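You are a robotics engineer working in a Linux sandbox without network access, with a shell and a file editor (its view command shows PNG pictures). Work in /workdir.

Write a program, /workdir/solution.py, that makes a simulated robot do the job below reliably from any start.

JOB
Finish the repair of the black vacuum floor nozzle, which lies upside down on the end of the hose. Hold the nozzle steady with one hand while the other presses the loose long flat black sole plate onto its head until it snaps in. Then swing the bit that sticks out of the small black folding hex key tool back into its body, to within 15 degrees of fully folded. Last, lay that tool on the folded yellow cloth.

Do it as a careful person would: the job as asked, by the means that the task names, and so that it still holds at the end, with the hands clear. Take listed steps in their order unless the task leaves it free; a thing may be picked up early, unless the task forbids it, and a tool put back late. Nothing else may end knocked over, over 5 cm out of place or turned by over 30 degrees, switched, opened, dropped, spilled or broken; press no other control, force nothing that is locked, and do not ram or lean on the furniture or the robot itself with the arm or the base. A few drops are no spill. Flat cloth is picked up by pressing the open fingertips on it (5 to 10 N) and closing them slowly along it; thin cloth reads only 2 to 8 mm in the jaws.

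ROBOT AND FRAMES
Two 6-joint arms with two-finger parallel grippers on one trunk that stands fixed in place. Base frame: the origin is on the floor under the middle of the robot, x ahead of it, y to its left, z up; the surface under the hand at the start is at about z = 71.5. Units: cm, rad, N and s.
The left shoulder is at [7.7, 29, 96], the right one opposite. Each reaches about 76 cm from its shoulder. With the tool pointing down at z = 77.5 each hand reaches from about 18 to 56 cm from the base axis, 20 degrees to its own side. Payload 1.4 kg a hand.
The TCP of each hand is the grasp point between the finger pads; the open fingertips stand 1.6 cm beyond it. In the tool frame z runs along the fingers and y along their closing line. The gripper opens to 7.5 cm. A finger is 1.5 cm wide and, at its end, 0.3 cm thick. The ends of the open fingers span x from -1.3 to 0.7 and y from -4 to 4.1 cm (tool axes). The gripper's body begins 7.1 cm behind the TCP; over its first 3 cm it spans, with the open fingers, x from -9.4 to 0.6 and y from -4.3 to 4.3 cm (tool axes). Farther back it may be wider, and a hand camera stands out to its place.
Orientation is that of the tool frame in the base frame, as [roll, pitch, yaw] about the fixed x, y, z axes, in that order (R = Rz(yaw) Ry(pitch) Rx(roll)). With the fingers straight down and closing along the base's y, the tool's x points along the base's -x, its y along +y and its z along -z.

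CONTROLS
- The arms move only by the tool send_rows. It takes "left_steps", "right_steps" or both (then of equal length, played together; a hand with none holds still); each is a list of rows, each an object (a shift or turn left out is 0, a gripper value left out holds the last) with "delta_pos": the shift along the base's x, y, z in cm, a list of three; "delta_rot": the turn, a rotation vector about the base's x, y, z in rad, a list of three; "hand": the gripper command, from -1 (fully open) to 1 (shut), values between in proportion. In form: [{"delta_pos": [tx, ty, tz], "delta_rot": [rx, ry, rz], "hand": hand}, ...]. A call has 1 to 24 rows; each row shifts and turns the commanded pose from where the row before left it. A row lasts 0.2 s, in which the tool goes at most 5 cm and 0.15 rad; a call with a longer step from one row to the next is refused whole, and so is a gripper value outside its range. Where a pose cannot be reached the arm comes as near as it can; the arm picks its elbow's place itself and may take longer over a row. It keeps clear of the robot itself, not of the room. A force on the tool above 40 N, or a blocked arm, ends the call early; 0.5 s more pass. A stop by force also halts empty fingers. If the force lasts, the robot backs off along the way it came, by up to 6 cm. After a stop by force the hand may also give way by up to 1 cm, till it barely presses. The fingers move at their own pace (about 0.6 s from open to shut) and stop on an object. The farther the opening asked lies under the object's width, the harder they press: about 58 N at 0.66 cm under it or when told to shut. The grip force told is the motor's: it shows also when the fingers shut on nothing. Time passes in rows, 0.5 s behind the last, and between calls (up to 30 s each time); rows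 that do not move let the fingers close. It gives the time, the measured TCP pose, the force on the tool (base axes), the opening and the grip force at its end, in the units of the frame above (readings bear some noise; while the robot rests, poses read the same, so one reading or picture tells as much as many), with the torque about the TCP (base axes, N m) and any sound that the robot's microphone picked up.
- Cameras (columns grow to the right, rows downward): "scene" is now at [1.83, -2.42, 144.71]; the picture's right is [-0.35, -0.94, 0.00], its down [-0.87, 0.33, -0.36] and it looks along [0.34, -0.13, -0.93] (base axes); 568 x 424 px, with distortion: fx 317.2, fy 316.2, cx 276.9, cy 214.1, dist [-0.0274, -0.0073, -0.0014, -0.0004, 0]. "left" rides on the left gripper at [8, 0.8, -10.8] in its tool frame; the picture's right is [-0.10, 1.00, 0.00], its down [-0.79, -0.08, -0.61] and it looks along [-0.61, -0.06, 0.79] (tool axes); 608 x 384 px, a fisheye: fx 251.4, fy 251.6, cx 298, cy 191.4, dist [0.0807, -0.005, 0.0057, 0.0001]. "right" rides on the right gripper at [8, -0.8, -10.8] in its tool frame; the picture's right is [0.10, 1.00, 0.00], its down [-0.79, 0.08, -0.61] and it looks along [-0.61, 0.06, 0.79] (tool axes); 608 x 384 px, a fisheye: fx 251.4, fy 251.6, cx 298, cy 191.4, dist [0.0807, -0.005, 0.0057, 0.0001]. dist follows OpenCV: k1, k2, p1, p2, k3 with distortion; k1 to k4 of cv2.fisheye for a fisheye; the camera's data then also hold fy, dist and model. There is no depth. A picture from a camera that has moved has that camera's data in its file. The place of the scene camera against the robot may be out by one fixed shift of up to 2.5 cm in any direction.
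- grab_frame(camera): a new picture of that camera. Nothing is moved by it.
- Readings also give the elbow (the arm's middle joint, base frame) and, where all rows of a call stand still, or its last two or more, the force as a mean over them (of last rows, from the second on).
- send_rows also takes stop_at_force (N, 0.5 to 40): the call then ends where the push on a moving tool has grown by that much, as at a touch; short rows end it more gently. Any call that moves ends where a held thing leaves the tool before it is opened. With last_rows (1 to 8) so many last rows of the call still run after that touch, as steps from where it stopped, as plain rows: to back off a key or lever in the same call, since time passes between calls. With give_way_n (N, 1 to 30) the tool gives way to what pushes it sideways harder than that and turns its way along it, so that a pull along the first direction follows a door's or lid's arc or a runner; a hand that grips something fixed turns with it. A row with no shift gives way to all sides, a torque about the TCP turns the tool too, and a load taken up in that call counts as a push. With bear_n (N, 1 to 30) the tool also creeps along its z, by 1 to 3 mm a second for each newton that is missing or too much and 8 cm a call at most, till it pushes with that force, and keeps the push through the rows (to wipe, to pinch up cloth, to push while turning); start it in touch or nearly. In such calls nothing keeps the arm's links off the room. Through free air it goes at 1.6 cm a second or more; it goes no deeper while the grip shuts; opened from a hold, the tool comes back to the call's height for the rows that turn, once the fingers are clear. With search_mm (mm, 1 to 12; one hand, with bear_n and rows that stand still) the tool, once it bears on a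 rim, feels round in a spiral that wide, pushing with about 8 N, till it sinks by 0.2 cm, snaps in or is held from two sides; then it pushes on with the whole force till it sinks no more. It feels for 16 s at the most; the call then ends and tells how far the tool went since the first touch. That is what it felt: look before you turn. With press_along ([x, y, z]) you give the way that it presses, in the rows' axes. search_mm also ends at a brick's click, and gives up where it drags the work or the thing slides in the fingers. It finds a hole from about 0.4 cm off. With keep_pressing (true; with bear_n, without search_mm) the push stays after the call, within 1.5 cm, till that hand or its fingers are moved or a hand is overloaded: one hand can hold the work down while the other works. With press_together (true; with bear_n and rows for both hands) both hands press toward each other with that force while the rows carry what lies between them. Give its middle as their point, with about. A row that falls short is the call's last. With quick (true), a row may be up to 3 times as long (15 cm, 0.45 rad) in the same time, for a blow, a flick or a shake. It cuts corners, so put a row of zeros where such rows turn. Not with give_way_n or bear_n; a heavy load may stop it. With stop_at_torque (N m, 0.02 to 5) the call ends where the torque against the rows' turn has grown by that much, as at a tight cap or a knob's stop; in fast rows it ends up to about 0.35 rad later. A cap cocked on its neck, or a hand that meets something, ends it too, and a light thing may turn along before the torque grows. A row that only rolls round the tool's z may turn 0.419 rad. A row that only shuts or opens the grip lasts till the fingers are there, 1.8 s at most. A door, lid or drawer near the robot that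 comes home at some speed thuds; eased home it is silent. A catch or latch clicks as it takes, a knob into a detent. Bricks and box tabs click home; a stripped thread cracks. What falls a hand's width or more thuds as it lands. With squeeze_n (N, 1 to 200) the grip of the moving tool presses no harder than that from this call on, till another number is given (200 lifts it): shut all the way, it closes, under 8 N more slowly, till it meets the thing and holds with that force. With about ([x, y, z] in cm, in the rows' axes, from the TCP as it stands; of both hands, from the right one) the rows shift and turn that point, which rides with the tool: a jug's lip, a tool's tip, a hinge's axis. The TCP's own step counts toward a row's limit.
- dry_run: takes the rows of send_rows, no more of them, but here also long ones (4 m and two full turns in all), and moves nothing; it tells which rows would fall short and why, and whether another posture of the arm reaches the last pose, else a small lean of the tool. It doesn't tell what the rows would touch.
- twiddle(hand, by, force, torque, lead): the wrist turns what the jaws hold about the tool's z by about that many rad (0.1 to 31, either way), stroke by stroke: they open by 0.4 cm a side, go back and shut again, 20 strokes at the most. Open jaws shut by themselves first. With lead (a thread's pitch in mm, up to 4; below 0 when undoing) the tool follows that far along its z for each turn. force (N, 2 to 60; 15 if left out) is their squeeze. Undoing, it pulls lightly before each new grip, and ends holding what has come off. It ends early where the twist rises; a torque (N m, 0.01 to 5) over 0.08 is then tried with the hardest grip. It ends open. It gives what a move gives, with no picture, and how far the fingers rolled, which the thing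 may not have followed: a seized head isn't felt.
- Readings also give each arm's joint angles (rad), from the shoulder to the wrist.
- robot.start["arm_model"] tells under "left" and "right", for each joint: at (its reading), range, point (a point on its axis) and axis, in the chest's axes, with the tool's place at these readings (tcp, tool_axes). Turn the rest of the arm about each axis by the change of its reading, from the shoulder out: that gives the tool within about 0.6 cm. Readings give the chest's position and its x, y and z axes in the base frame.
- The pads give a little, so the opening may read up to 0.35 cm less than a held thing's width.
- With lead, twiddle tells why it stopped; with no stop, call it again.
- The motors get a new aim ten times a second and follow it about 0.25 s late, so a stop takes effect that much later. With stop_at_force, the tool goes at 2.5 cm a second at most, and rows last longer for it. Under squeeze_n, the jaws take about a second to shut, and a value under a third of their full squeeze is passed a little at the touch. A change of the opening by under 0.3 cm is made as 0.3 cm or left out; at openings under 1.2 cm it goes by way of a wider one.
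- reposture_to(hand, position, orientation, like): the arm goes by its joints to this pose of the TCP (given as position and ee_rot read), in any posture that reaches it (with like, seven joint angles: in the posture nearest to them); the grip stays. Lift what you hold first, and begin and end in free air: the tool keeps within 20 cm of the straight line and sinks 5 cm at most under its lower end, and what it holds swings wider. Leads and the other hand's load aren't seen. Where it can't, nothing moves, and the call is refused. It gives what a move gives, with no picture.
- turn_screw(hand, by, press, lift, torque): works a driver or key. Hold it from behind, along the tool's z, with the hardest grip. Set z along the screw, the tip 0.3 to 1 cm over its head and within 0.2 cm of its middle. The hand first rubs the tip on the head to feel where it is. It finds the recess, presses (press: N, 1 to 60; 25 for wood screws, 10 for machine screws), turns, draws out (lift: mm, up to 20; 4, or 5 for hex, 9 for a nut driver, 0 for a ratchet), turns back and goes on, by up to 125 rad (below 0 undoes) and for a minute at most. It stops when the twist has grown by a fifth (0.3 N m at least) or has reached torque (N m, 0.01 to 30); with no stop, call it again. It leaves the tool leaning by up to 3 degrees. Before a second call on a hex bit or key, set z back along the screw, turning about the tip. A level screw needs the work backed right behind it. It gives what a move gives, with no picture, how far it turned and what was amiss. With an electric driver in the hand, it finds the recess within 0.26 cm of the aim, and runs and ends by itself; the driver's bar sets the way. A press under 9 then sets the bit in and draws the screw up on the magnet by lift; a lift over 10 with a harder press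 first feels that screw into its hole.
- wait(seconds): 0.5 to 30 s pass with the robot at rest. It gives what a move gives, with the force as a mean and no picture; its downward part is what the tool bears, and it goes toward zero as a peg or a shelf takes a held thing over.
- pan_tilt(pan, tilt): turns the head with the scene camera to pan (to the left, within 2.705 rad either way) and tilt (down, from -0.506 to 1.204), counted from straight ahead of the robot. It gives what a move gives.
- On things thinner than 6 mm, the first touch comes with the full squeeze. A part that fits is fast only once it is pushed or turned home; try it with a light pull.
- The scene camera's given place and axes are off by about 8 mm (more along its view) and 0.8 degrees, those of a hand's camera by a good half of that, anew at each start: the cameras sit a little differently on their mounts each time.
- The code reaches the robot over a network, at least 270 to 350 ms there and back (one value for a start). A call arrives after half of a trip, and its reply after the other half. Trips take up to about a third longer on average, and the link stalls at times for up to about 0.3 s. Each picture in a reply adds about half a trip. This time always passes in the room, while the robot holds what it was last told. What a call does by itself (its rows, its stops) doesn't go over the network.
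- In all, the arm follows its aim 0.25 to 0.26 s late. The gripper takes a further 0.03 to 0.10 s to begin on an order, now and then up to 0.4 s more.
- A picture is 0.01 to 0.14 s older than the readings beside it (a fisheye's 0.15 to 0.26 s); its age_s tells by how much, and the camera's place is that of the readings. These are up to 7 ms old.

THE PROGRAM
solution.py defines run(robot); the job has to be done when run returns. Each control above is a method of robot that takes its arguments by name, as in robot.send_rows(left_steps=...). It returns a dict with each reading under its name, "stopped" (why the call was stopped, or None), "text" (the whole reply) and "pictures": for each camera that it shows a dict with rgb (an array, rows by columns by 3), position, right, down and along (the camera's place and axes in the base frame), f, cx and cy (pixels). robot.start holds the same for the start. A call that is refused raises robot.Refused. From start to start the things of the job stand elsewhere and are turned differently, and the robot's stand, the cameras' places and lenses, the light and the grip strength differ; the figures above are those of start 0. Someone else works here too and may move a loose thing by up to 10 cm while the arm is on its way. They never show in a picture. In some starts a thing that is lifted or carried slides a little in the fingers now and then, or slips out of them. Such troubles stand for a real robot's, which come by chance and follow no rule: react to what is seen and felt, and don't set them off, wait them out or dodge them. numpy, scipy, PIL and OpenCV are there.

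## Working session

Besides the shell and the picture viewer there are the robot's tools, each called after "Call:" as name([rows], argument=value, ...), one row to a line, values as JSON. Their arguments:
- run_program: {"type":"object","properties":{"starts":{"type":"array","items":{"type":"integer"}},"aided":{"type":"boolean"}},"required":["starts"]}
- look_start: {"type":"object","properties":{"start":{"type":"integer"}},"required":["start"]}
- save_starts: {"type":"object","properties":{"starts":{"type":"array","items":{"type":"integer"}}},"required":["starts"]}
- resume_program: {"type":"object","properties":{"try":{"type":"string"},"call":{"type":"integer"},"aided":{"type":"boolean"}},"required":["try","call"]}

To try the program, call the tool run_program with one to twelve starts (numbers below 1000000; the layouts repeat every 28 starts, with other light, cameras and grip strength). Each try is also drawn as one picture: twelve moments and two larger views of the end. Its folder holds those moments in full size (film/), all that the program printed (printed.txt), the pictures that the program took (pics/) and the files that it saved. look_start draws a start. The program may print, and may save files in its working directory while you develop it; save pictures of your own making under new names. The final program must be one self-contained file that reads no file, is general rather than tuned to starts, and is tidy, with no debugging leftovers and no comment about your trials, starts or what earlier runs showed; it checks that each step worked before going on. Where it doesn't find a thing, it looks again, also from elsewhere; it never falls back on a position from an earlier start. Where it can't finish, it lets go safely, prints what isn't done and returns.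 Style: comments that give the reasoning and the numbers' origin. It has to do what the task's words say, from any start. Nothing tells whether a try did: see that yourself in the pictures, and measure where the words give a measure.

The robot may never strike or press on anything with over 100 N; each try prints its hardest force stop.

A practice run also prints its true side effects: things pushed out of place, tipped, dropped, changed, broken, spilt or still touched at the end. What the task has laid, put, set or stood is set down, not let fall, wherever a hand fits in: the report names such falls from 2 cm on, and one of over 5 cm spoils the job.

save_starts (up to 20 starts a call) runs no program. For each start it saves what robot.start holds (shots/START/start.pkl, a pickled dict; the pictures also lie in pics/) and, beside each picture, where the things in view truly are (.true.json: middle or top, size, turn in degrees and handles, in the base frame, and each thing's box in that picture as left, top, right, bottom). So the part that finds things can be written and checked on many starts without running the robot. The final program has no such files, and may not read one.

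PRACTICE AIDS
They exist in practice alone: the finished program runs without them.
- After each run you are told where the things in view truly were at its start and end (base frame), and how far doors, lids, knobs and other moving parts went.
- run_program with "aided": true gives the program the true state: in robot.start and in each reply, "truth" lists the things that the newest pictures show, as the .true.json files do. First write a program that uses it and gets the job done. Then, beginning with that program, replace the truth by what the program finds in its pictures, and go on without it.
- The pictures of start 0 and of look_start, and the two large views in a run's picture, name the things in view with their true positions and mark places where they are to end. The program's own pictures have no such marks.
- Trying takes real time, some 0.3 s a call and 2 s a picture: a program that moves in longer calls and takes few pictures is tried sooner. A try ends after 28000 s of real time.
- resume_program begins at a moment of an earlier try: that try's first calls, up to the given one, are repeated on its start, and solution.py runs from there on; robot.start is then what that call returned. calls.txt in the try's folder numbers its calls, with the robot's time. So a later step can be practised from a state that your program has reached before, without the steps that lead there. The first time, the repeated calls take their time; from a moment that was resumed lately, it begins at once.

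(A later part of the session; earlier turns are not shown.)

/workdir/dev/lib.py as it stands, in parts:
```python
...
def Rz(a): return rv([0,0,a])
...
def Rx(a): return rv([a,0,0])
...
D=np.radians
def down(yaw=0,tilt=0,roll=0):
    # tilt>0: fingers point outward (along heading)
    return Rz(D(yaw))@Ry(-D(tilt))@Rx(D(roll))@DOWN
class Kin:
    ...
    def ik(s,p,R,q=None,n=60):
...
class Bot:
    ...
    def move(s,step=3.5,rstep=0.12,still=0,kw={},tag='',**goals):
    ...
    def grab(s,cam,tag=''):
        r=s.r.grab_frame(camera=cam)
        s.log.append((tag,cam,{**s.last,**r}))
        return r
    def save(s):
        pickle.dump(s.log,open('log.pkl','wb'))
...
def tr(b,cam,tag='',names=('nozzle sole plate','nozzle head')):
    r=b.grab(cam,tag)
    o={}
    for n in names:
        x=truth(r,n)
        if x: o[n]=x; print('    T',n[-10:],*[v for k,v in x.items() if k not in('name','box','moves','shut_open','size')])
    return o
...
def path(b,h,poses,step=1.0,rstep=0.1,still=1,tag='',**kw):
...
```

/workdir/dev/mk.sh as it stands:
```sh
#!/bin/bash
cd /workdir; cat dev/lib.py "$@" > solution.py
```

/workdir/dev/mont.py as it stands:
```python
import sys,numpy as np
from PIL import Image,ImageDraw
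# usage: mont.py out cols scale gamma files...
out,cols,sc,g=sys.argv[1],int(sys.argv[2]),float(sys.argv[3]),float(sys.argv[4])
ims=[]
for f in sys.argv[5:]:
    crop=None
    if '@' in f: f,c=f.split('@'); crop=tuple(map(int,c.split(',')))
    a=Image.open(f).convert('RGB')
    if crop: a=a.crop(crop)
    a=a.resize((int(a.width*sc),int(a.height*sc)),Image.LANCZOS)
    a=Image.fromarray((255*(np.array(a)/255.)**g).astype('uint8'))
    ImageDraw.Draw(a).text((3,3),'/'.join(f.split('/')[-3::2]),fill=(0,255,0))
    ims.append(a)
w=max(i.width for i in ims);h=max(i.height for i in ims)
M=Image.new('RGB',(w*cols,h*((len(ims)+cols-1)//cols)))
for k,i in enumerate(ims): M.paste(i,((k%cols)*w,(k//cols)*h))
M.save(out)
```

```bash
cd /workdir; cat dev/e3.py; cat tab.py; python3 tab.py
```

```text
def run(robot):
    b=Bot(robot)
    P=np.array([39,20.1,72.0]); H=np.array([38.4,7.6,72.8]); yaw=-11
    u=Rz(D(yaw))[:,0]; v=Rz(D(yaw))[:,1]
    R=down(yaw,25); N=H+[0,0,0.8]-13.7*v-0.9*u
    b.move(left=(P+[-5,0,12],R),right=(N+[0,-3,10],down(62,33)),still=1,tag='a')
    b.move(left=(P+[0,-0.6,4],R),right=(N+[0,0,4],None),still=1,tag='a')
    b.move(right=(N+[0,0,0.3],None),step=1,still=1,tag='a')
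    b.grab('right')
    b.move(right=(None,None,1),still=6,tag='close',kw=dict(squeeze_n=30))
    tr(b,'right')
    b.move(left=(P+[0,-0.6,-1],R),step=0.5,kw=dict(stop_at_force=10),tag='down')
    b.move(left=(b.cmd['left'][0]+[0,0,0.1],None,1),still=6,tag='close',kw=dict(squeeze_n=50))
    tr(b,'left')
    b.move(left=(b.cmd['left'][0]-2.5*v+[0,0,1],None),step=1,still=1,tag='lift')
    T=tr(b,'left')
    b.move(left=(b.cmd['left'][0]+[0,0,4],None),step=1,still=1,tag='lift')
    T=tr(b,'left')
    for i in range(3):
        d=np.array(T['nozzle head']['centre'])+[0,0,3]-T['nozzle sole plate']['centre']
        b.move(left=(b.cmd['left'][0]+d,None),step=2,still=1,tag='over')
        T=tr(b,'left')
    b.move(left=(b.cmd['left'][0]+[0,0,-4],None),step=0.4,kw=dict(stop_at_force=6),tag='down')
    tr(b,'left');b.grab('right')
    for f in (5,10,20,30):
        b.move(left=(None,None),still=8,kw=dict(bear_n=f,press_along=[0,0,-1]),tag='bear%d'%f)
        tr(b,'left')
    b.grab('right')
    b.save()
import json,pickle,numpy as np
for s in range(28):
    T={}
    for c in ['scene','left','right']:
        for x in json.load(open(f'shots/{s}/pics/000_{c}.true.json'))['things']: T[x['name']]=x
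    st=pickle.load(open(f'shots/{s}/start.pkl','rb'))
    def g(n,k): return T.get(n,{}).get(k)
    h=T['nozzle head']; b=T.get('fold-out cross-head bit')
    print(s,'head',h['centre'],round(np.degrees(np.arctan2(h['axis'][1],h['axis'][0]))),h['now'],'| plate',g('nozzle sole plate','centre'),g('nozzle sole plate','yaw'),g('nozzle sole plate','size'),'| tool',g('folding hex key tool','centre'),g('folding hex key tool','yaw'),b and b['now'],'| cloth',g('folded cleaning cloth','centre'),g('folded cleaning cloth','yaw'))
0 head [38.4, 7.6, 72.8] -11 0.0 | plate [39.0, 20.1, 72.0] -90.0 [10.4, 26.8, 1.0] | tool [55.8, -7.2, 72.6] 26.0 178.0 | cloth [50.0, -24.0, 72.5] -90.0
1 head [53.7, 6.5, 72.8] -56 0.0 | plate None None None | tool [57.2, -12.9, 72.6] 37.0 None | cloth [39.6, -24.0, 72.5] -135.0
2 head [57.2, 2.9, 72.8] -56 0.0 | plate None None None | tool [61.7, -16.6, 72.6] -175.0 None | cloth [43.1, -27.6, 72.5] -135.0
3 head [53.7, 6.5, 72.8] -56 0.0 | plate [63.0, 14.9, 72.0] -135.0 [10.4, 26.8, 1.0] | tool [55.6, -19.3, 72.6] 153.0 178.0 | cloth [39.6, -24.0, 72.5] -135.0
4 head [53.7, 6.5, 72.8] -56 0.0 | plate [63.0, 14.9, 72.0] -135.0 [10.4, 26.8, 1.0] | tool [54.3, -17.4, 72.6] 58.0 178.0 | cloth [39.6, -24.0, 72.5] -135.0
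5 head [53.7, 6.5, 72.8] -56 0.0 | plate None None None | tool [56.2, -13.2, 72.6] -150.0 178.0 | cloth [39.6, -24.0, 72.5] -135.0
6 head [57.2, 2.9, 72.8] -56 0.0 | plate None None None | tool [56.8, -18.8, 72.6] 106.0 178.0 | cloth [43.1, -27.6, 72.5] -135.0
7 head [53.7, 6.5, 72.8] -56 0.0 | plate None None None | tool [54.7, -12.9, 72.6] -51.0 178.0 | cloth [39.6, -24.0, 72.5] -135.0
8 head [38.4, 7.6, 72.8] -11 0.0 | plate [39.0, 20.1, 72.0] -90.0 [10.4, 26.8, 1.0] | tool [51.6, -6.8, 72.6] 0.0 None | cloth [50.0, -24.0, 72.5] -90.0
9 head [53.7, 6.5, 72.8] -56 0.0 | plate [63.0, 14.9, 72.0] -135.0 [10.4, 26.8, 1.0] | tool [62.5, -10.3, 72.6] -11.0 None | cloth [39.6, -24.0, 72.5] -135.0
10 head [53.7, 6.5, 72.8] -56 0.0 | plate [63.0, 14.9, 72.0] -135.0 [10.4, 26.8, 1.0] | tool [58.9, -13.8, 72.6] -172.0 178.0 | cloth [39.6, -24.0, 72.5] -135.0
11 head [50.2, 2.9, 72.8] -56 0.0 | plate [59.5, 11.4, 72.0] -135.0 [10.4, 26.8, 1.0] | tool [54.7, -16.0, 72.6] -50.0 178.0 | cloth [36.1, -27.6, 72.5] -135.0
12 head [57.2, 2.9, 72.8] -56 0.0 | plate None None None | tool [59.4, -23.6, 72.6] 164.0 None | cloth [43.1, -27.6, 72.5] -135.0
13 head [53.7, 6.5, 72.8] -56 0.0 | plate None None None | tool [53.0, -12.4, 72.6] 120.0 None | cloth [39.6, -24.0, 72.5] -135.0
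14 head [53.7, 6.5, 72.8] -56 0.0 | plate None None None | tool [59.4, -14.7, 72.6] -130.0 None | cloth [39.6, -24.0, 72.5] -135.0
15 head [53.7, 6.5, 72.8] -56 0.0 | plate None None None | tool [55.7, -18.4, 72.6] -35.0 178.0 | cloth [39.6, -24.0, 72.5] -135.0
16 head [50.2, 2.9, 72.8] -56 0.0 | plate None None None | tool [59.4, -16.9, 72.6] 97.0 178.0 | cloth [36.1, -27.6, 72.5] -135.0
17 head [57.2, 2.9, 72.8] -56 0.0 | plate None None None | tool [55.8, -21.0, 72.6] 67.0 178.0 | cloth [43.1, -27.6, 72.5] -135.0
18 head [57.2, 2.9, 72.8] -56 0.0 | plate [66.5, 11.4, 72.0] -135.0 [10.4, 26.8, 1.0] | tool [58.2, -15.5, 72.6] 136.0 178.0 | cloth [43.1, -27.6, 72.5] -135.0
19 head [53.7, 6.5, 72.8] -56 0.0 | plate [63.0, 14.9, 72.0] -135.0 [10.4, 26.8, 1.0] | tool [51.8, -15.5, 72.6] -179.0 178.0 | cloth [39.6, -24.0, 72.5] -135.0
20 head [53.7, 6.5, 72.8] -56 0.0 | plate [63.0, 14.9, 72.0] -135.0 [10.4, 26.8, 1.0] | tool [59.5, -13.7, 72.6] -148.0 178.0 | cloth [39.6, -24.0, 72.5] -135.0
21 head [53.7, -0.6, 72.8] -56 0.0 | plate [63.0, 7.8, 72.0] -135.0 [10.4, 26.8, 1.0] | tool [52.7, -24.1, 72.6] -108.0 178.0 | cloth [39.6, -31.1, 72.5] -135.0
22 head [50.2, 2.9, 72.8] -56 0.0 | plate [59.5, 11.4, 72.0] -135.0 [10.4, 26.8, 1.0] | tool [50.6, -18.9, 72.6] -26.0 None | cloth [36.1, -27.6, 72.5] -135.0
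23 head [53.7, -0.6, 72.8] -56 0.0 | plate [63.0, 7.8, 72.0] -135.0 [10.4, 26.8, 1.0] | tool [59.2, -18.7, 72.6] -56.0 None | cloth [39.6, -31.1, 72.5] -135.0
24 head [57.2, 2.9, 72.8] -56 0.0 | plate [66.5, 11.4, 72.0] -135.0 [10.4, 26.8, 1.0] | tool [57.8, -19.6, 72.6] -7.0 178.0 | cloth [43.1, -27.6, 72.5] -135.0
25 head [57.2, 2.9, 72.8] -56 0.0 | plate None None None | tool [60.9, -19.2, 72.6] 134.0 178.0 | cloth [43.1, -27.6, 72.5] -135.0
26 head [50.2, 2.9, 72.8] -56 0.0 | plate None None None | tool [54.4, -18.5, 72.6] -105.0 178.0 | cloth [36.1, -27.6, 72.5] -135.0
27 head [53.7, 6.5, 72.8] -56 0.0 | plate [63.0, 14.9, 72.0] -135.0 [10.4, 26.8, 1.0] | tool [55.0, -11.9, 72.6] -49.0 None | cloth [39.6, -24.0, 72.5] -135.0
```

View /workdir/start0/pics/000_scene.png

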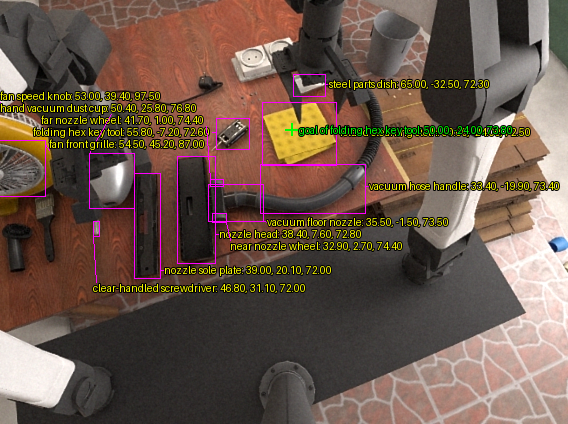

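```bash
cd /workdir; ls runs/003_start0/pics view | head -80; cat shots/0/pics/000_scene.true.json | python3 -c "
import json,sys
for x in json.load(sys.stdin)['things']: print(x)"; cat runs/003_start0/calls.txt | head -30
```

```text
runs/003_start0/pics:
000_left.json
000_left.png
000_right.json
000_right.png
000_scene.json
000_scene.png
002_left.json
002_left.png
003_right.json
003_right.png
005_left.json
005_left.png
007_right.json
007_right.png
009_left.json
009_left.png
010_right.json
010_right.png
013_left.json
013_left.png
014_right.json
014_right.png
016_left.json
016_left.png
017_scene.json
017_scene.png
021_left.json
021_left.png

view:
a.png
b.png
m0.png
m1.png
z0.png
z1.png
{'name': 'vacuum floor nozzle', 'centre': [35.5, -1.5, 73.5], 'size': [8.4, 4.5, 12.8], 'yaw': 150.0, 'tilt': 90, 'foot_top_z': [71.3, 75.8], 'box': [208, 184, 263, 221]}
{'name': 'nozzle head', 'centre': [38.4, 7.6, 72.8], 'moves': 'turns', 'axis': [0.98, -0.19, 0.0], 'pivot': [37.5, 3.0, 73.5], 'now': 0.0, 'shut_open': [-14.0, 14.0], 'box': [177, 156, 215, 263]}
{'name': 'fold-out cross-head bit', 'centre': [53.7, -2.4, 72.5], 'moves': 'turns', 'axis': [0.9, 0.44, 0.0], 'pivot': [54.5, -4.1, 72.6], 'now': 178.0, 'shut_open': [0.0, 180.0]}
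{'name': 'folding hex key tool', 'centre': [55.8, -7.2, 72.6], 'size': [4.1, 8.2, 2.2], 'yaw': 26.0, 'tilt': 1, 'foot_top_z': [71.4, 73.8], 'box': [216, 118, 249, 149]}
{'name': 'folded cleaning cloth', 'centre': [50.0, -24.0, 72.5], 'size': [16.1, 16.8, 2.0], 'yaw': -90.0, 'tilt': 0, 'foot_top_z': [71.5, 73.5], 'box': [262, 102, 336, 165]}
{'name': 'vacuum hose handle', 'centre': [33.4, -19.9, 73.4], 'size': [15.5, 4.7, 26.7], 'yaw': 150.0, 'tilt': 90, 'foot_top_z': [71.1, 75.8], 'box': [260, 164, 365, 213]}
{'name': 'near nozzle wheel', 'centre': [32.9, 2.7, 74.4], 'moves': 'turns', 'axis': [0.98, -0.19, 0.0], 'pivot': [32.9, 2.7, 74.4], 'now': 0.0, 'shut_open': [0.0, 360.0], 'box': [212, 213, 226, 222]}
{'name': 'nozzle sole plate', 'centre': [39.0, 20.1, 72.0], 'size': [10.4, 26.8, 1.0], 'yaw': -90.0, 'tilt': 0, 'foot_top_z': [71.5, 72.5], 'box': [134, 173, 160, 278]}
{'name': 'far nozzle wheel', 'centre': [41.7, 1.0, 74.4], 'moves': 'turns', 'axis': [0.98, -0.19, 0.0], 'pivot': [41.7, 1.0, 74.4], 'now': 0.0, 'shut_open': [0.0, 360.0], 'box': [210, 179, 223, 186]}
{'name': 'hand vacuum switch', 'centre': [58.9, 25.0, 86.4], 'moves': 'turns', 'axis': [0.09, 1.0, 0.0], 'pivot': [59.0, 25.0, 86.2], 'now': -11.0, 'shut_open': [-11.0, 11.0]}
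{'name': 'hand vacuum dust cup', 'centre': [50.4, 25.8, 76.8], 'size': [12.2, 10.4, 11.1], 'yaw': -95.0, 'tilt': 90, 'foot_top_z': [71.5, 82.0], 'box': [89, 153, 134, 208]}
{'name': 'dust cup release button', 'centre': [58.8, 22.4, 82.6], 'moves': 'slides', 'axis': [0.04, 0.37, -0.93], 'now': -0.0, 'shut_open': [0.0, 0.3]}
{'name': 'fan speed knob', 'centre': [53.0, 39.4, 97.5], 'handles': [[52.9, 39.4, 97.5]], 'moves': 'turns', 'axis': [1.0, -0.01, 0.0], 'pivot': [53.8, 39.4, 97.5], 'now': 0.0, 'shut_open': [0.0, 100.0], 'box': [-24, 138, -19, 147]}
{'name': 'clear-handled screwdriver', 'centre': [46.8, 31.1, 72.0], 'size': [1.3, 1.3, 13.5], 'yaw': -99.0, 'tilt': 88, 'foot_top_z': [70.9, 73.1], 'box': [93, 221, 99, 236]}
{'name': 'steel parts dish', 'centre': [65.0, -32.5, 72.3], 'size': [8.5, 6.5, 1.6], 'yaw': -86.0, 'tilt': 0, 'foot_top_z': [71.5, 73.1], 'box': [293, 74, 325, 96]}
{'name': 'fan front grille', 'centre': [54.5, 45.2, 87.0], 'size': [19.6, 19.6, 2.0], 'yaw': -91.0, 'tilt': 90, 'foot_top_z': [77.2, 96.8], 'box': [-24, 140, 45, 196]}
1 2.8 s send_rows
2 3.2 s grab_frame
3 3.7 s grab_frame
4 4.9 s send_rows
5 5.2 s grab_frame
6 5.8 s grab_frame
7 8.0 s send_rows
8 8.3 s grab_frame
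9 8.8 s grab_frame
10 11.7 s send_rows
11 12.0 s grab_frame
12 12.5 s grab_frame
13 16.1 s send_rows
14 16.5 s grab_frame
15 17.0 s grab_frame
16 20.2 s send_rows
17 22.1 s send_rows
18 22.4 s grab_frame
```

```bash
cd /workdir; python3 dev/mont.py view/a.png 2 1.3 0.7 runs/003_start0/pics/003_right.png runs/003_start0/pics/007_right.png runs/003_start0/pics/010_right.png runs/003_start0/pics/014_right.png; python3 dev/mont.py view/b.png 2 1.3 0.7 runs/003_start0/pics/002_left.png runs/003_start0/pics/005_left.png runs/003_start0/pics/009_left.png runs/003_start0/pics/013_left.png
```

```text
(no output)
```

View /workdir/view/a.png

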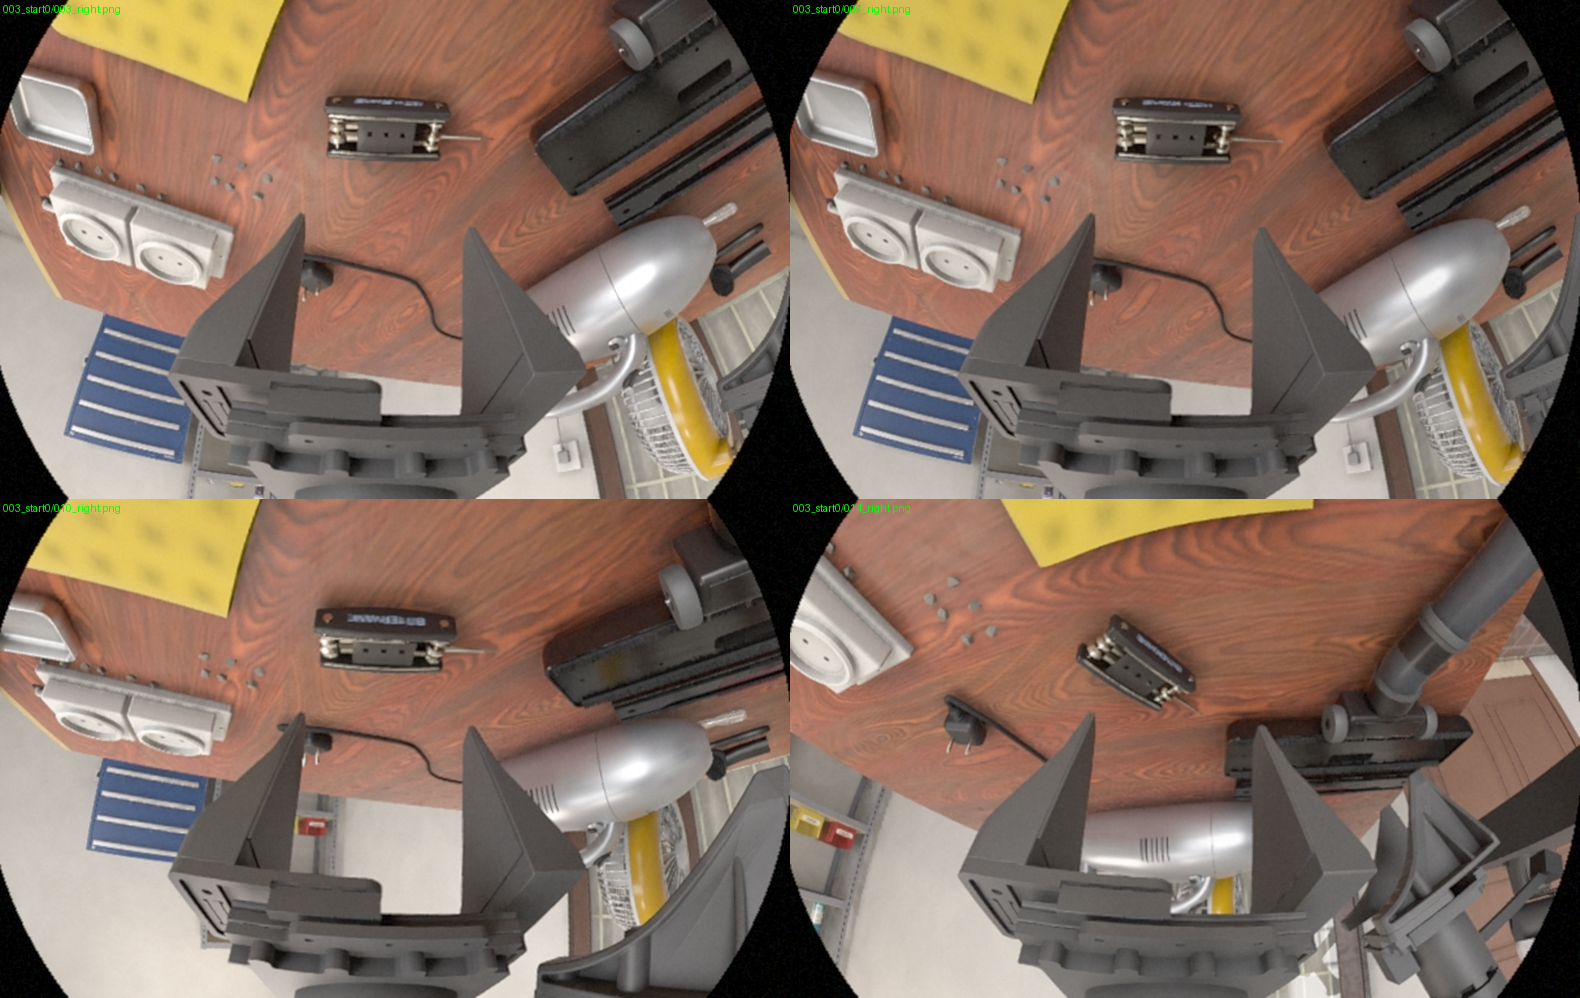

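View /workdir/view/b.png

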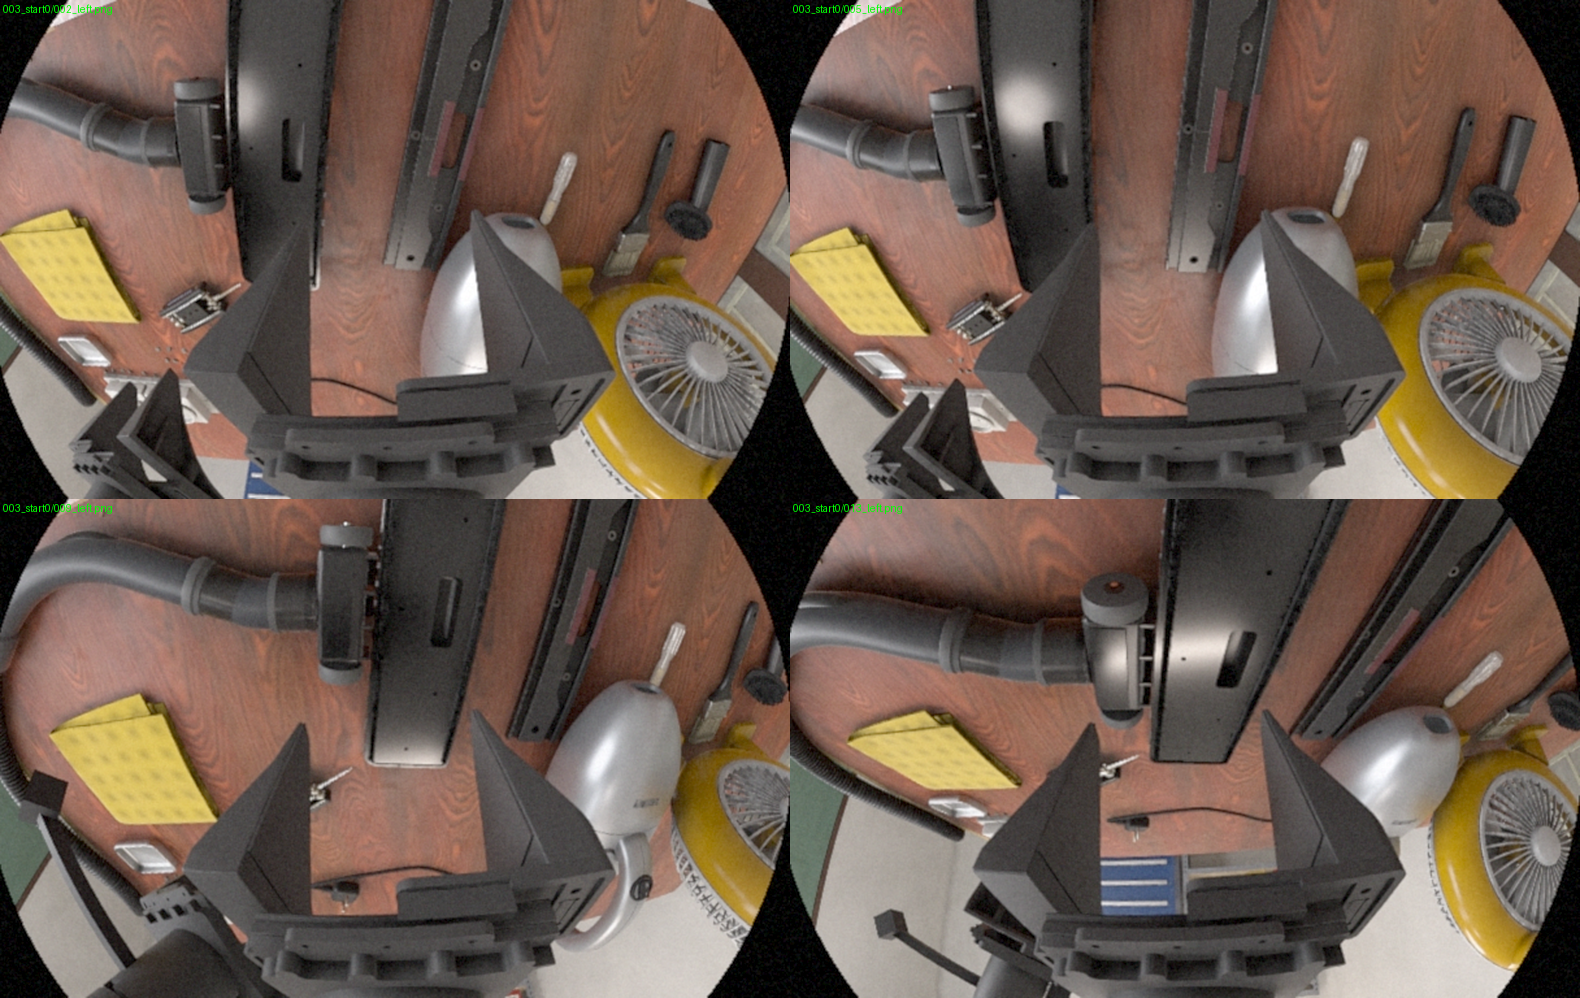

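```bash
cd /workdir; cat > /tmp/r.py <<'E'
import sys; sys.path.insert(0,'dev')
from lib import *
st=pickle.load(open('shots/0/start.pkl','rb'))
K=Kin(st,'right'); print(np.degrees(K.rng)); print(K.pt,K.ax,K.tcp)
for z in (73.5,80):
  for t in (-40,-25,-10,0,10,20,30,40,50):
    q=None;best=0
    for r in np.arange(25,80,0.5):
        q,e=K.ik(np.array([6+r,-30,z]),down(0,t),q)
        if e<0.1: best=r
    print(z,t,best,end=' | ')
  print()
E
python3 /tmp/r.py; cat dev/st0.py | cut -c1-200; python3 dev/mont.py view/a.png 2 5 0.6 runs/003_start0/pics/003_right.png@235,60,395,140 runs/003_start0/pics/010_right.png@230,70,390,150; ls runs/004_start0/pics runs/005_start0/pics
```

```text
[[-148.  173.]
 [ -88.  118.]
 [   2.  175.]
 [ -88.   88.]
 [   2.  178.]
 [-118.  118.]]
[[  6.   -30.01  91.91]
 [  7.96 -29.6   96.  ]
 [ 17.76 -27.55 120.43]
 [ 42.42 -22.39 119.06]
 [ 46.3  -21.58 111.67]
 [ 42.44 -22.36 108.13]] [[ 0.    0.    1.  ]
 [-0.2   0.98  0.  ]
 [-0.2   0.98  0.  ]
 [-0.2   0.98  0.  ]
 [-0.98 -0.2  -0.  ]
 [ 0.    0.01 -1.  ]] [ 38.06 -22.27  95.03]
73.5 -40 31.0 | 73.5 -25 38.5 | 73.5 -10 45.0 | 73.5 0 49.0 | 73.5 10 53.5 | 73.5 20 57.5 | 73.5 30 61.5 | 73.5 40 65.5 | 73.5 50 69.0 | 
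80 -40 29.0 | 80 -25 37.0 | 80 -10 44.0 | 80 0 48.5 | 80 10 52.5 | 80 20 57.0 | 80 30 61.5 | 80 40 65.5 | 80 50 69.0 | 
ST='800495ed060000000000007d94288c0961726d5f6d6f64656c947d94288c046c656674947d94288c026174945d9428473fe0d6cb5350092d473fcfadc0980b2420470000000000000000473ff75ee78183f91e473ff6d70a3d70a3d7473ff9376b3b
runs/004_start0/pics:
000_left.json
000_left.png
000_right.json
000_right.png
000_scene.json
000_scene.png
002_right.json
002_right.png
003_left.json
003_left.png
006_right.json
006_right.png
007_left.json
007_left.png
009_right.json
009_right.png
012_left.json
012_left.png

runs/005_start0/pics:
000_left.json
000_left.png
000_right.json
000_right.png
000_scene.json
000_scene.png
002_left.json
002_left.png
003_right.json
003_right.png
006_left.json
006_left.png
007_right.json
007_right.png
009_left.json
009_left.png
012_left.json
012_left.png
014_left.json
014_left.png
016_left.json
016_left.png
019_left.json
019_left.png
020_right.json
020_right.png
021_scene.json
021_scene.png
```

View /workdir/view/a.png

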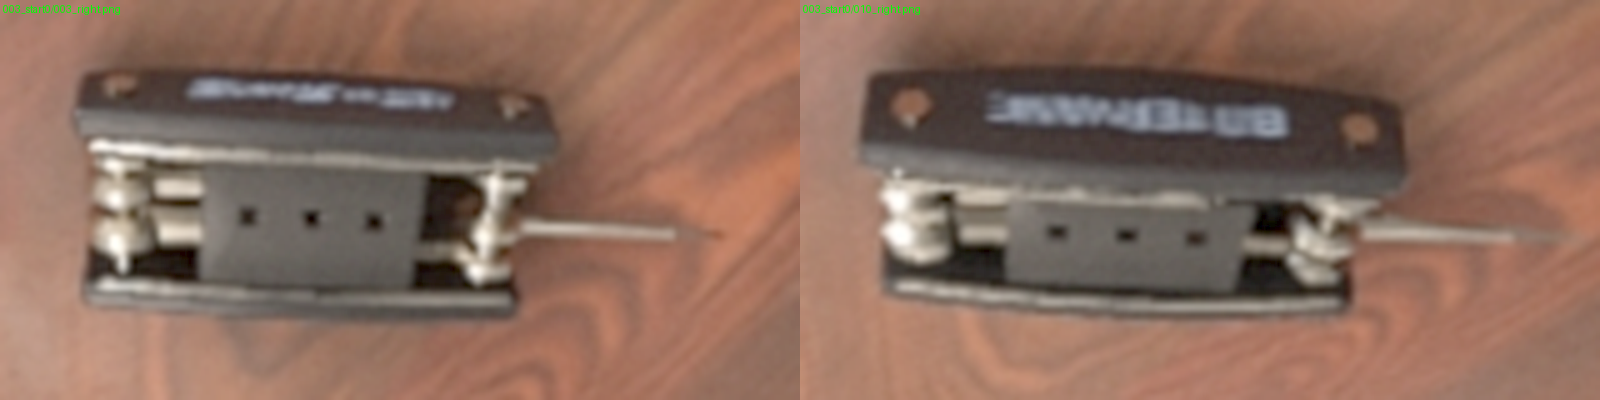

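```bash
cd /workdir; cat > dev/e6.py <<'E'
NM=('folding hex key tool','fold-out cross-head bit')
def run(robot):
    b=Bot(robot); K=Kin(robot.start,'right')
    T=np.array([55.8,-7.2,72.6]); hd=116
    for lean in (15,-15):
        print(lean,K.ik(T+[0,0,1],Rz(D(hd))@Rx(D(lean))@down(0,35))[1])
    R=Rz(D(hd))@Rx(D(-15))@down(0,35)
    print(R[:,2])
    b.move(right=(T+[-5,-3,15],R),left=(np.array([30,14,88.]),down(-20,35)),still=1,tag='a')
    tr(b,'right',names=NM)
    b.move(right=(T+[0,0,4],R),still=1,tag='a')
    tr(b,'right',names=NM)
    b.move(right=(T+[0,0,-1],R),step=0.5,kw=dict(stop_at_force=8),tag='down')
    tr(b,'right',names=NM)
    b.move(right=(b.cmd['right'][0]+[0,0,0.3],None,1),still=6,tag='close',kw=dict(squeeze_n=60))
    tr(b,'right',names=NM)
    S=np.array([47,-10,73.6]); R=down(hd,35)
    b.move(right=(b.cmd['right'][0]+[0,0,5],None),still=0,tag='lift')
    b.move(right=(S+[0,0,4],R),still=1,tag='lift')
    tr(b,'right',names=NM); b.grab('left')
    b.move(right=(S+[0,0,-2],R),step=0.5,kw=dict(stop_at_force=6),tag='down')
    tr(b,'right',names=NM); b.grab('left')
    b.move(right=(S+[0,0,9],R),still=0,tag='lift')
    b.move(right=(S+[0,0,9],down(hd,-50)),still=1,tag='pitch')
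    tr(b,'right',names=NM); b.grab('left')
    b.save()
E
dev/mk.sh dev/e6.py
```

```text
(no output)
```

Call:
run_program(starts=[0], aided=true)

```text
start 0: the program ran to its end; ended at 26 s after 19 calls; force stops 0; side effects: multitool is still touched; picture: runs/017_start0/film.png
truly, at the start (base frame, cm): vacuum floor nozzle middle [35.5, -1.5, 73.5], turned 150.0 degrees; nozzle head middle [38.4, 7.6, 72.8], turned to 0.0 degrees (shut -14.0, open 14.0); fold-out cross-head bit middle [53.7, -2.4, 72.5], turned to 178.0 degrees (shut 0.0, open 180.0); folding hex key tool middle [55.8, -7.2, 72.6], turned 26.0 degrees; folded cleaning cloth middle [50.0, -24.0, 72.5], turned -90.0 degrees; vacuum hose handle middle [33.4, -19.9, 73.4], turned 150.0 degrees; near nozzle wheel middle [32.9, 2.7, 74.4], turned to 0.0 degrees (shut 0.0, open 360.0); nozzle sole plate middle [39.0, 20.1, 72.0], turned -90.0 degrees; far nozzle wheel middle [41.7, 1.0, 74.4], turned to 0.0 degrees (shut 0.0, open 360.0); hand vacuum switch middle [58.9, 25.0, 86.4], turned to -11.0 degrees (shut -11.0, open 11.0); hand vacuum dust cup middle [50.4, 25.8, 76.8], turned -95.0 degrees; dust cup release button middle [58.8, 22.4, 82.6], slid to -0.0 (shut 0.0, open 0.3); fan speed knob middle [53.0, 39.4, 97.5], turned to 0.0 degrees (shut 0.0, open 100.0); clear-handled screwdriver middle [46.8, 31.1, 72.0], turned -99.0 degrees; steel parts dish middle [65.0, -32.5, 72.3], turned -86.0 degrees; fan front grille middle [54.5, 45.2, 87.0], turned -91.0 degrees
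truly, at the end (base frame, cm): vacuum floor nozzle middle [35.5, -1.5, 73.5], turned 150.0 degrees; nozzle head middle [38.4, 7.6, 72.8], turned to 0.0 degrees (shut -14.0, open 14.0); folding hex key tool middle [47.5, -12.5, 80.1], turned 17.0 degrees; folded cleaning cloth middle [50.0, -24.0, 72.5], turned -90.0 degrees; five millimetre hex key middle [47.4, -12.7, 82.2], turned to 0.0 degrees (shut 0.0, open 180.0); six millimetre hex key middle [48.2, -12.5, 82.2], turned to 0.0 degrees (shut 0.0, open 180.0); four millimetre hex key middle [46.7, -12.9, 82.2], turned to 0.0 degrees (shut 0.0, open 180.0); far nozzle wheel middle [41.7, 1.0, 74.4], turned to 0.0 degrees (shut 0.0, open 360.0); near nozzle wheel middle [32.9, 2.7, 74.4], turned to 0.0 degrees (shut 0.0, open 360.0); nozzle sole plate middle [39.0, 20.1, 72.0], turned -90.0 degrees; vacuum hose handle middle [33.4, -19.9, 73.4], turned 150.0 degrees; grit crumb middle [64.9, -13.2, 71.7], turned -162.0 degrees; grit crumb middle [64.6, -15.6, 71.8], turned 61.0 degrees; grit crumb middle [64.8, -17.7, 71.7], turned -72.0 degrees; grit crumb middle [67.2, -13.4, 71.8], turned -73.0 degrees; grit crumb middle [67.4, -16.1, 71.8], turned 50.0 degrees
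truly, parts that move: nozzle head turns from -14 (shut) to 14 (open) degrees: 0 at the start, 0 to 0 on the way, 0 at the end; fold-out cross-head bit turns from 0 (shut) to 180 (open) degrees: 178 at the start, 177.9 to 178 on the way, 177.9 at the end; near nozzle wheel turns from 0 (shut) to 360 (open) degrees: 0 at the start, 0 to 0 on the way, 0 at the end; far nozzle wheel turns from 0 (shut) to 360 (open) degrees: 0 at the start, 0 to 0 on the way, 0 at the end; hand vacuum switch turns from -11 (shut) to 11 (open) degrees: -11 at the start, -11 to -11 on the way, -11 at the end; dust cup release button slides from 0 (shut) to 3 (open) mm: -0 at the start, -0 to -0 on the way, -0 at the end; fan speed knob turns from 0 (shut) to 100 (open) degrees: 0 at the start, 0 to 0 on the way, 0 at the end; four millimetre hex key turns from 0 (shut) to 180 (open) degrees: 0 at the start, 0 to 0 on the way, 0 at the end
15 5.325474115346448
-15 0.0034173655592400014
[-0.06  0.61 -0.79]
[a] t=4.7 stop=
   r p=[ 50.66 -10.45  87.88] e=[-0.14 -0.25  0.28] er=[-0.22 -0.78 -0.29] F=[-5.7 -0.2  0.4] w=7.5 g=0.0
   l p=[30.06 13.86 87.95] e=[ 0.06 -0.14 -0.05] er=[-0.03  0.43  0.25] F=[ 2.  -1.1  0. ] w=7.5 g=0.1
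    T x key tool [55.8, -7.2, 72.6] 26.0 1 [71.4, 73.8]
    T s-head bit [53.7, -2.4, 72.5] [0.9, 0.44, 0.0] [54.5, -4.1, 72.6] 178.0
[a] t=7.1 stop=
   r p=[55.81 -7.34 77.08] e=[ 0.01 -0.14  0.48] er=[ 0.07 -0.69 -0.12] F=[-6.9 -1.3  0.2] w=7.5 g=0.1
    T x key tool [55.8, -7.2, 72.6] 26.0 1 [71.4, 73.8]
    T s-head bit [53.7, -2.4, 72.5] [0.9, 0.44, 0.0] [54.5, -4.1, 72.6] 178.0
[down] t=10.3 stop=stopped in row 9 (right hand): the force on the tool changed by as muc
   r p=[56.01 -7.38 74.17] e=[0. 0. 0.] er=[0. 0. 0.] F=[-0.5 -0.2  0.1] w=7.5 g=0.0
    T x key tool [55.8, -7.2, 72.6] 26.0 1 [71.4, 73.8]
[close] t=13.1 stop=
   r p=[55.9  -7.43 74.56] e=[-0.11 -0.05  0.09] er=[ 0.04  0.33 -0.13] F=[6.1 1.2 1.4] w=4.13 g=57.0
    T x key tool [55.9, -7.1, 72.8] 25.0 5 [71.4, 74.1]
[lift] t=14.8 stop=
   r p=[55.06 -7.78 77.54] e=[-0.95 -0.4  -1.93] er=[-0.66  2.4  -0.11] F=[ 0.1  0.8 -5.3] w=4.06 g=54.2
[lift] t=16.5 stop=
   r p=[ 46.61 -10.24  76.43] e=[-0.39 -0.24 -1.17] er=[-0.55  0.76  0.07] F=[ 6.7  0.8 -3.5] w=4.06 g=53.6
    T x key tool [46.3, -9.9, 74.6] 25.0 8 [73.2, 76.0]
[down] t=19.3 stop=stopped in row 5 (right hand): the force on the tool changed by as muc
   r p=[ 47.18 -10.16  76.16] e=[0. 0. 0.] er=[0. 0. 0.] F=[-1.   0.  -0.5] w=4.06 g=54.4
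    T x key tool [46.9, -9.8, 74.3] 25.0 6 [72.9, 75.7]
    T s-head bit [44.8, -5.0, 74.2] [0.9, 0.42, -0.11] [45.6, -6.8, 74.3] 178.0
[lift] t=21.6 stop=
   r p=[ 46.37 -10.38  81.18] e=[-0.63 -0.38 -1.42] er=[-0.93  1.31  0.07] F=[-0.1 -0.5 -3.7] w=4.06 g=53.5
[pitch] t=25.2 stop=
   r p=[46.79 -9.71 82.2 ] e=[-0.21  0.29 -0.4 ] er=[ 2.11  0.99 -0.78] F=[-5.3 -7.5 -0.1] w=4.06 g=53.7
    T x key tool [47.5, -12.5, 80.1] 17.0 84 [75.8, 84.4]
    T s-head bit [47.3, -12.0, 74.9] [0.96, 0.29, -0.04] [47.4, -12.1, 76.8] 177.9
```

```bash
cd /workdir; cat runs/017_start0/calls.txt | tail -4; python3 dev/mont.py view/a.png 2 1.2 0.7 runs/017_start0/pics/012_right.png runs/017_start0/pics/013_left.png runs/017_start0/pics/018_right.png runs/017_start0/pics/019_left.png 2>&1 || ls runs/017_start0/pics
```

```text
16 21.6 s send_rows
17 25.2 s send_rows
18 25.6 s grab_frame
19 26.1 s grab_frame
Traceback (most recent call last):
  File "/workdir/dev/mont.py", line 9, in <module>
    a=Image.open(f).convert('RGB')
      ~~~~~~~~~~^^^
FileNotFoundError: [Errno 2] No such file or directory: 'runs/017_start0/pics/012_right.png'
000_left.json
000_left.png
000_right.json
000_right.png
000_scene.json
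000_scene.png
002_right.json
002_right.png
005_right.json
005_right.png
008_right.json
008_right.png
010_right.json
010_right.png
014_right.json
014_right.png
015_left.json
015_left.png
017_right.json
017_right.png
018_left.json
018_left.png
022_right.json
022_right.png
023_left.json
023_left.png
```

```bash
cd /workdir; P=runs/017_start0/pics; python3 dev/mont.py view/a.png 2 1.2 0.7 $P/014_right.png $P/015_left.png $P/022_right.png $P/023_left.png
cat > dev/e7.py <<'E'
NM=('folding hex key tool','fold-out cross-head bit')
def run(robot):
    b=Bot(robot); hd=116; f=Rz(D(hd))[:,0]; z=np.array([0,0,1.])
    S=np.array([47,-10,73.6]); b.cmd['right']=(S+[0,0,9],down(hd,-50))
    b.move(right=(S+[0,0,9],down(hd,-58)),still=0,tag='pitch')
    b.move(right=(S+[0,0,3],None),step=0.5,kw=dict(stop_at_force=7),tag='down')
    tr(b,'left',names=NM)
    p0=b.cmd['right'][0].copy()
    b.save()
E
dev/mk.sh dev/e7.py
```

```text
(no output)
```

View /workdir/view/a.png

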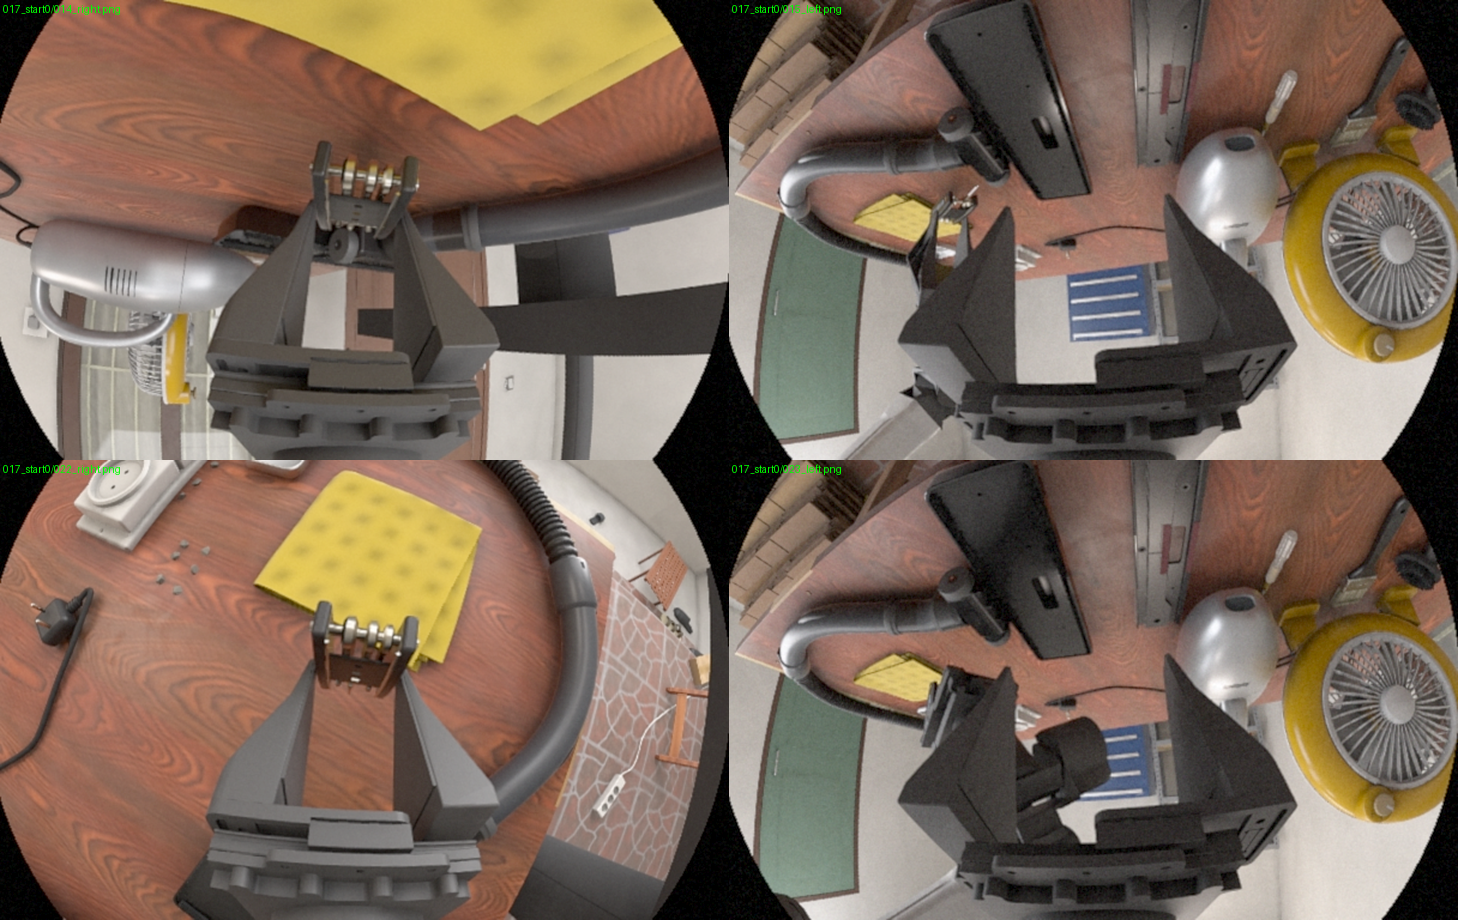

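```bash
cd /workdir; cat > dev/e7.py <<'E'
NM=('folding hex key tool','fold-out cross-head bit')
def run(robot):
    b=Bot(robot); hd=116; f=Rz(D(hd))[:,0]; z=np.array([0,0,1.])
    S=np.array([47,-10,73.6]); b.cmd['right']=(S+[0,0,9],down(hd,-50))
    b.move(right=(S+[0,0,9],down(hd,-58)),left=(np.array([30,6,84.]),down(-30,50)),still=0,tag='pitch')
    b.move(right=(S+[0,0,3],None),step=0.5,kw=dict(stop_at_force=8),tag='down')
    tr(b,'left',names=NM)
    p0=b.cmd['right'][0].copy()
    def off(th): return (-4.0*np.cos(D(th))+1.8*np.sin(D(th)))*f+(4.0*np.sin(D(th))+1.8*np.cos(D(th)))*z
    def piv(ps): return -4.3*np.cos(D(ps))*f+4.3*np.sin(D(ps))*z
    tip=p0-off(93)-piv(95)
    def pose(ps,th,dz=0.5): return tip+piv(ps)+off(th)-dz*z,down(hd,35-th)
    for seg in ([(110,90),(125,85)],[(140,80),(155,70),(166,60)],[(166,45),(166,30)],[(166,15),(166,0)],[(166,0,1.5)],[(166,-8,2.0)]):
        path(b,'right',[pose(*s) for s in seg],step=0.7,rstep=0.08,tag=str(seg[-1]))
        tr(b,'left',names=NM)
    b.move(right=(b.cmd['right'][0]+[0,0,6],None),still=1,tag='up')
    tr(b,'left',names=NM);b.grab('right')
    b.save()
E
dev/mk.sh dev/e7.py
```

```text
(no output)
```

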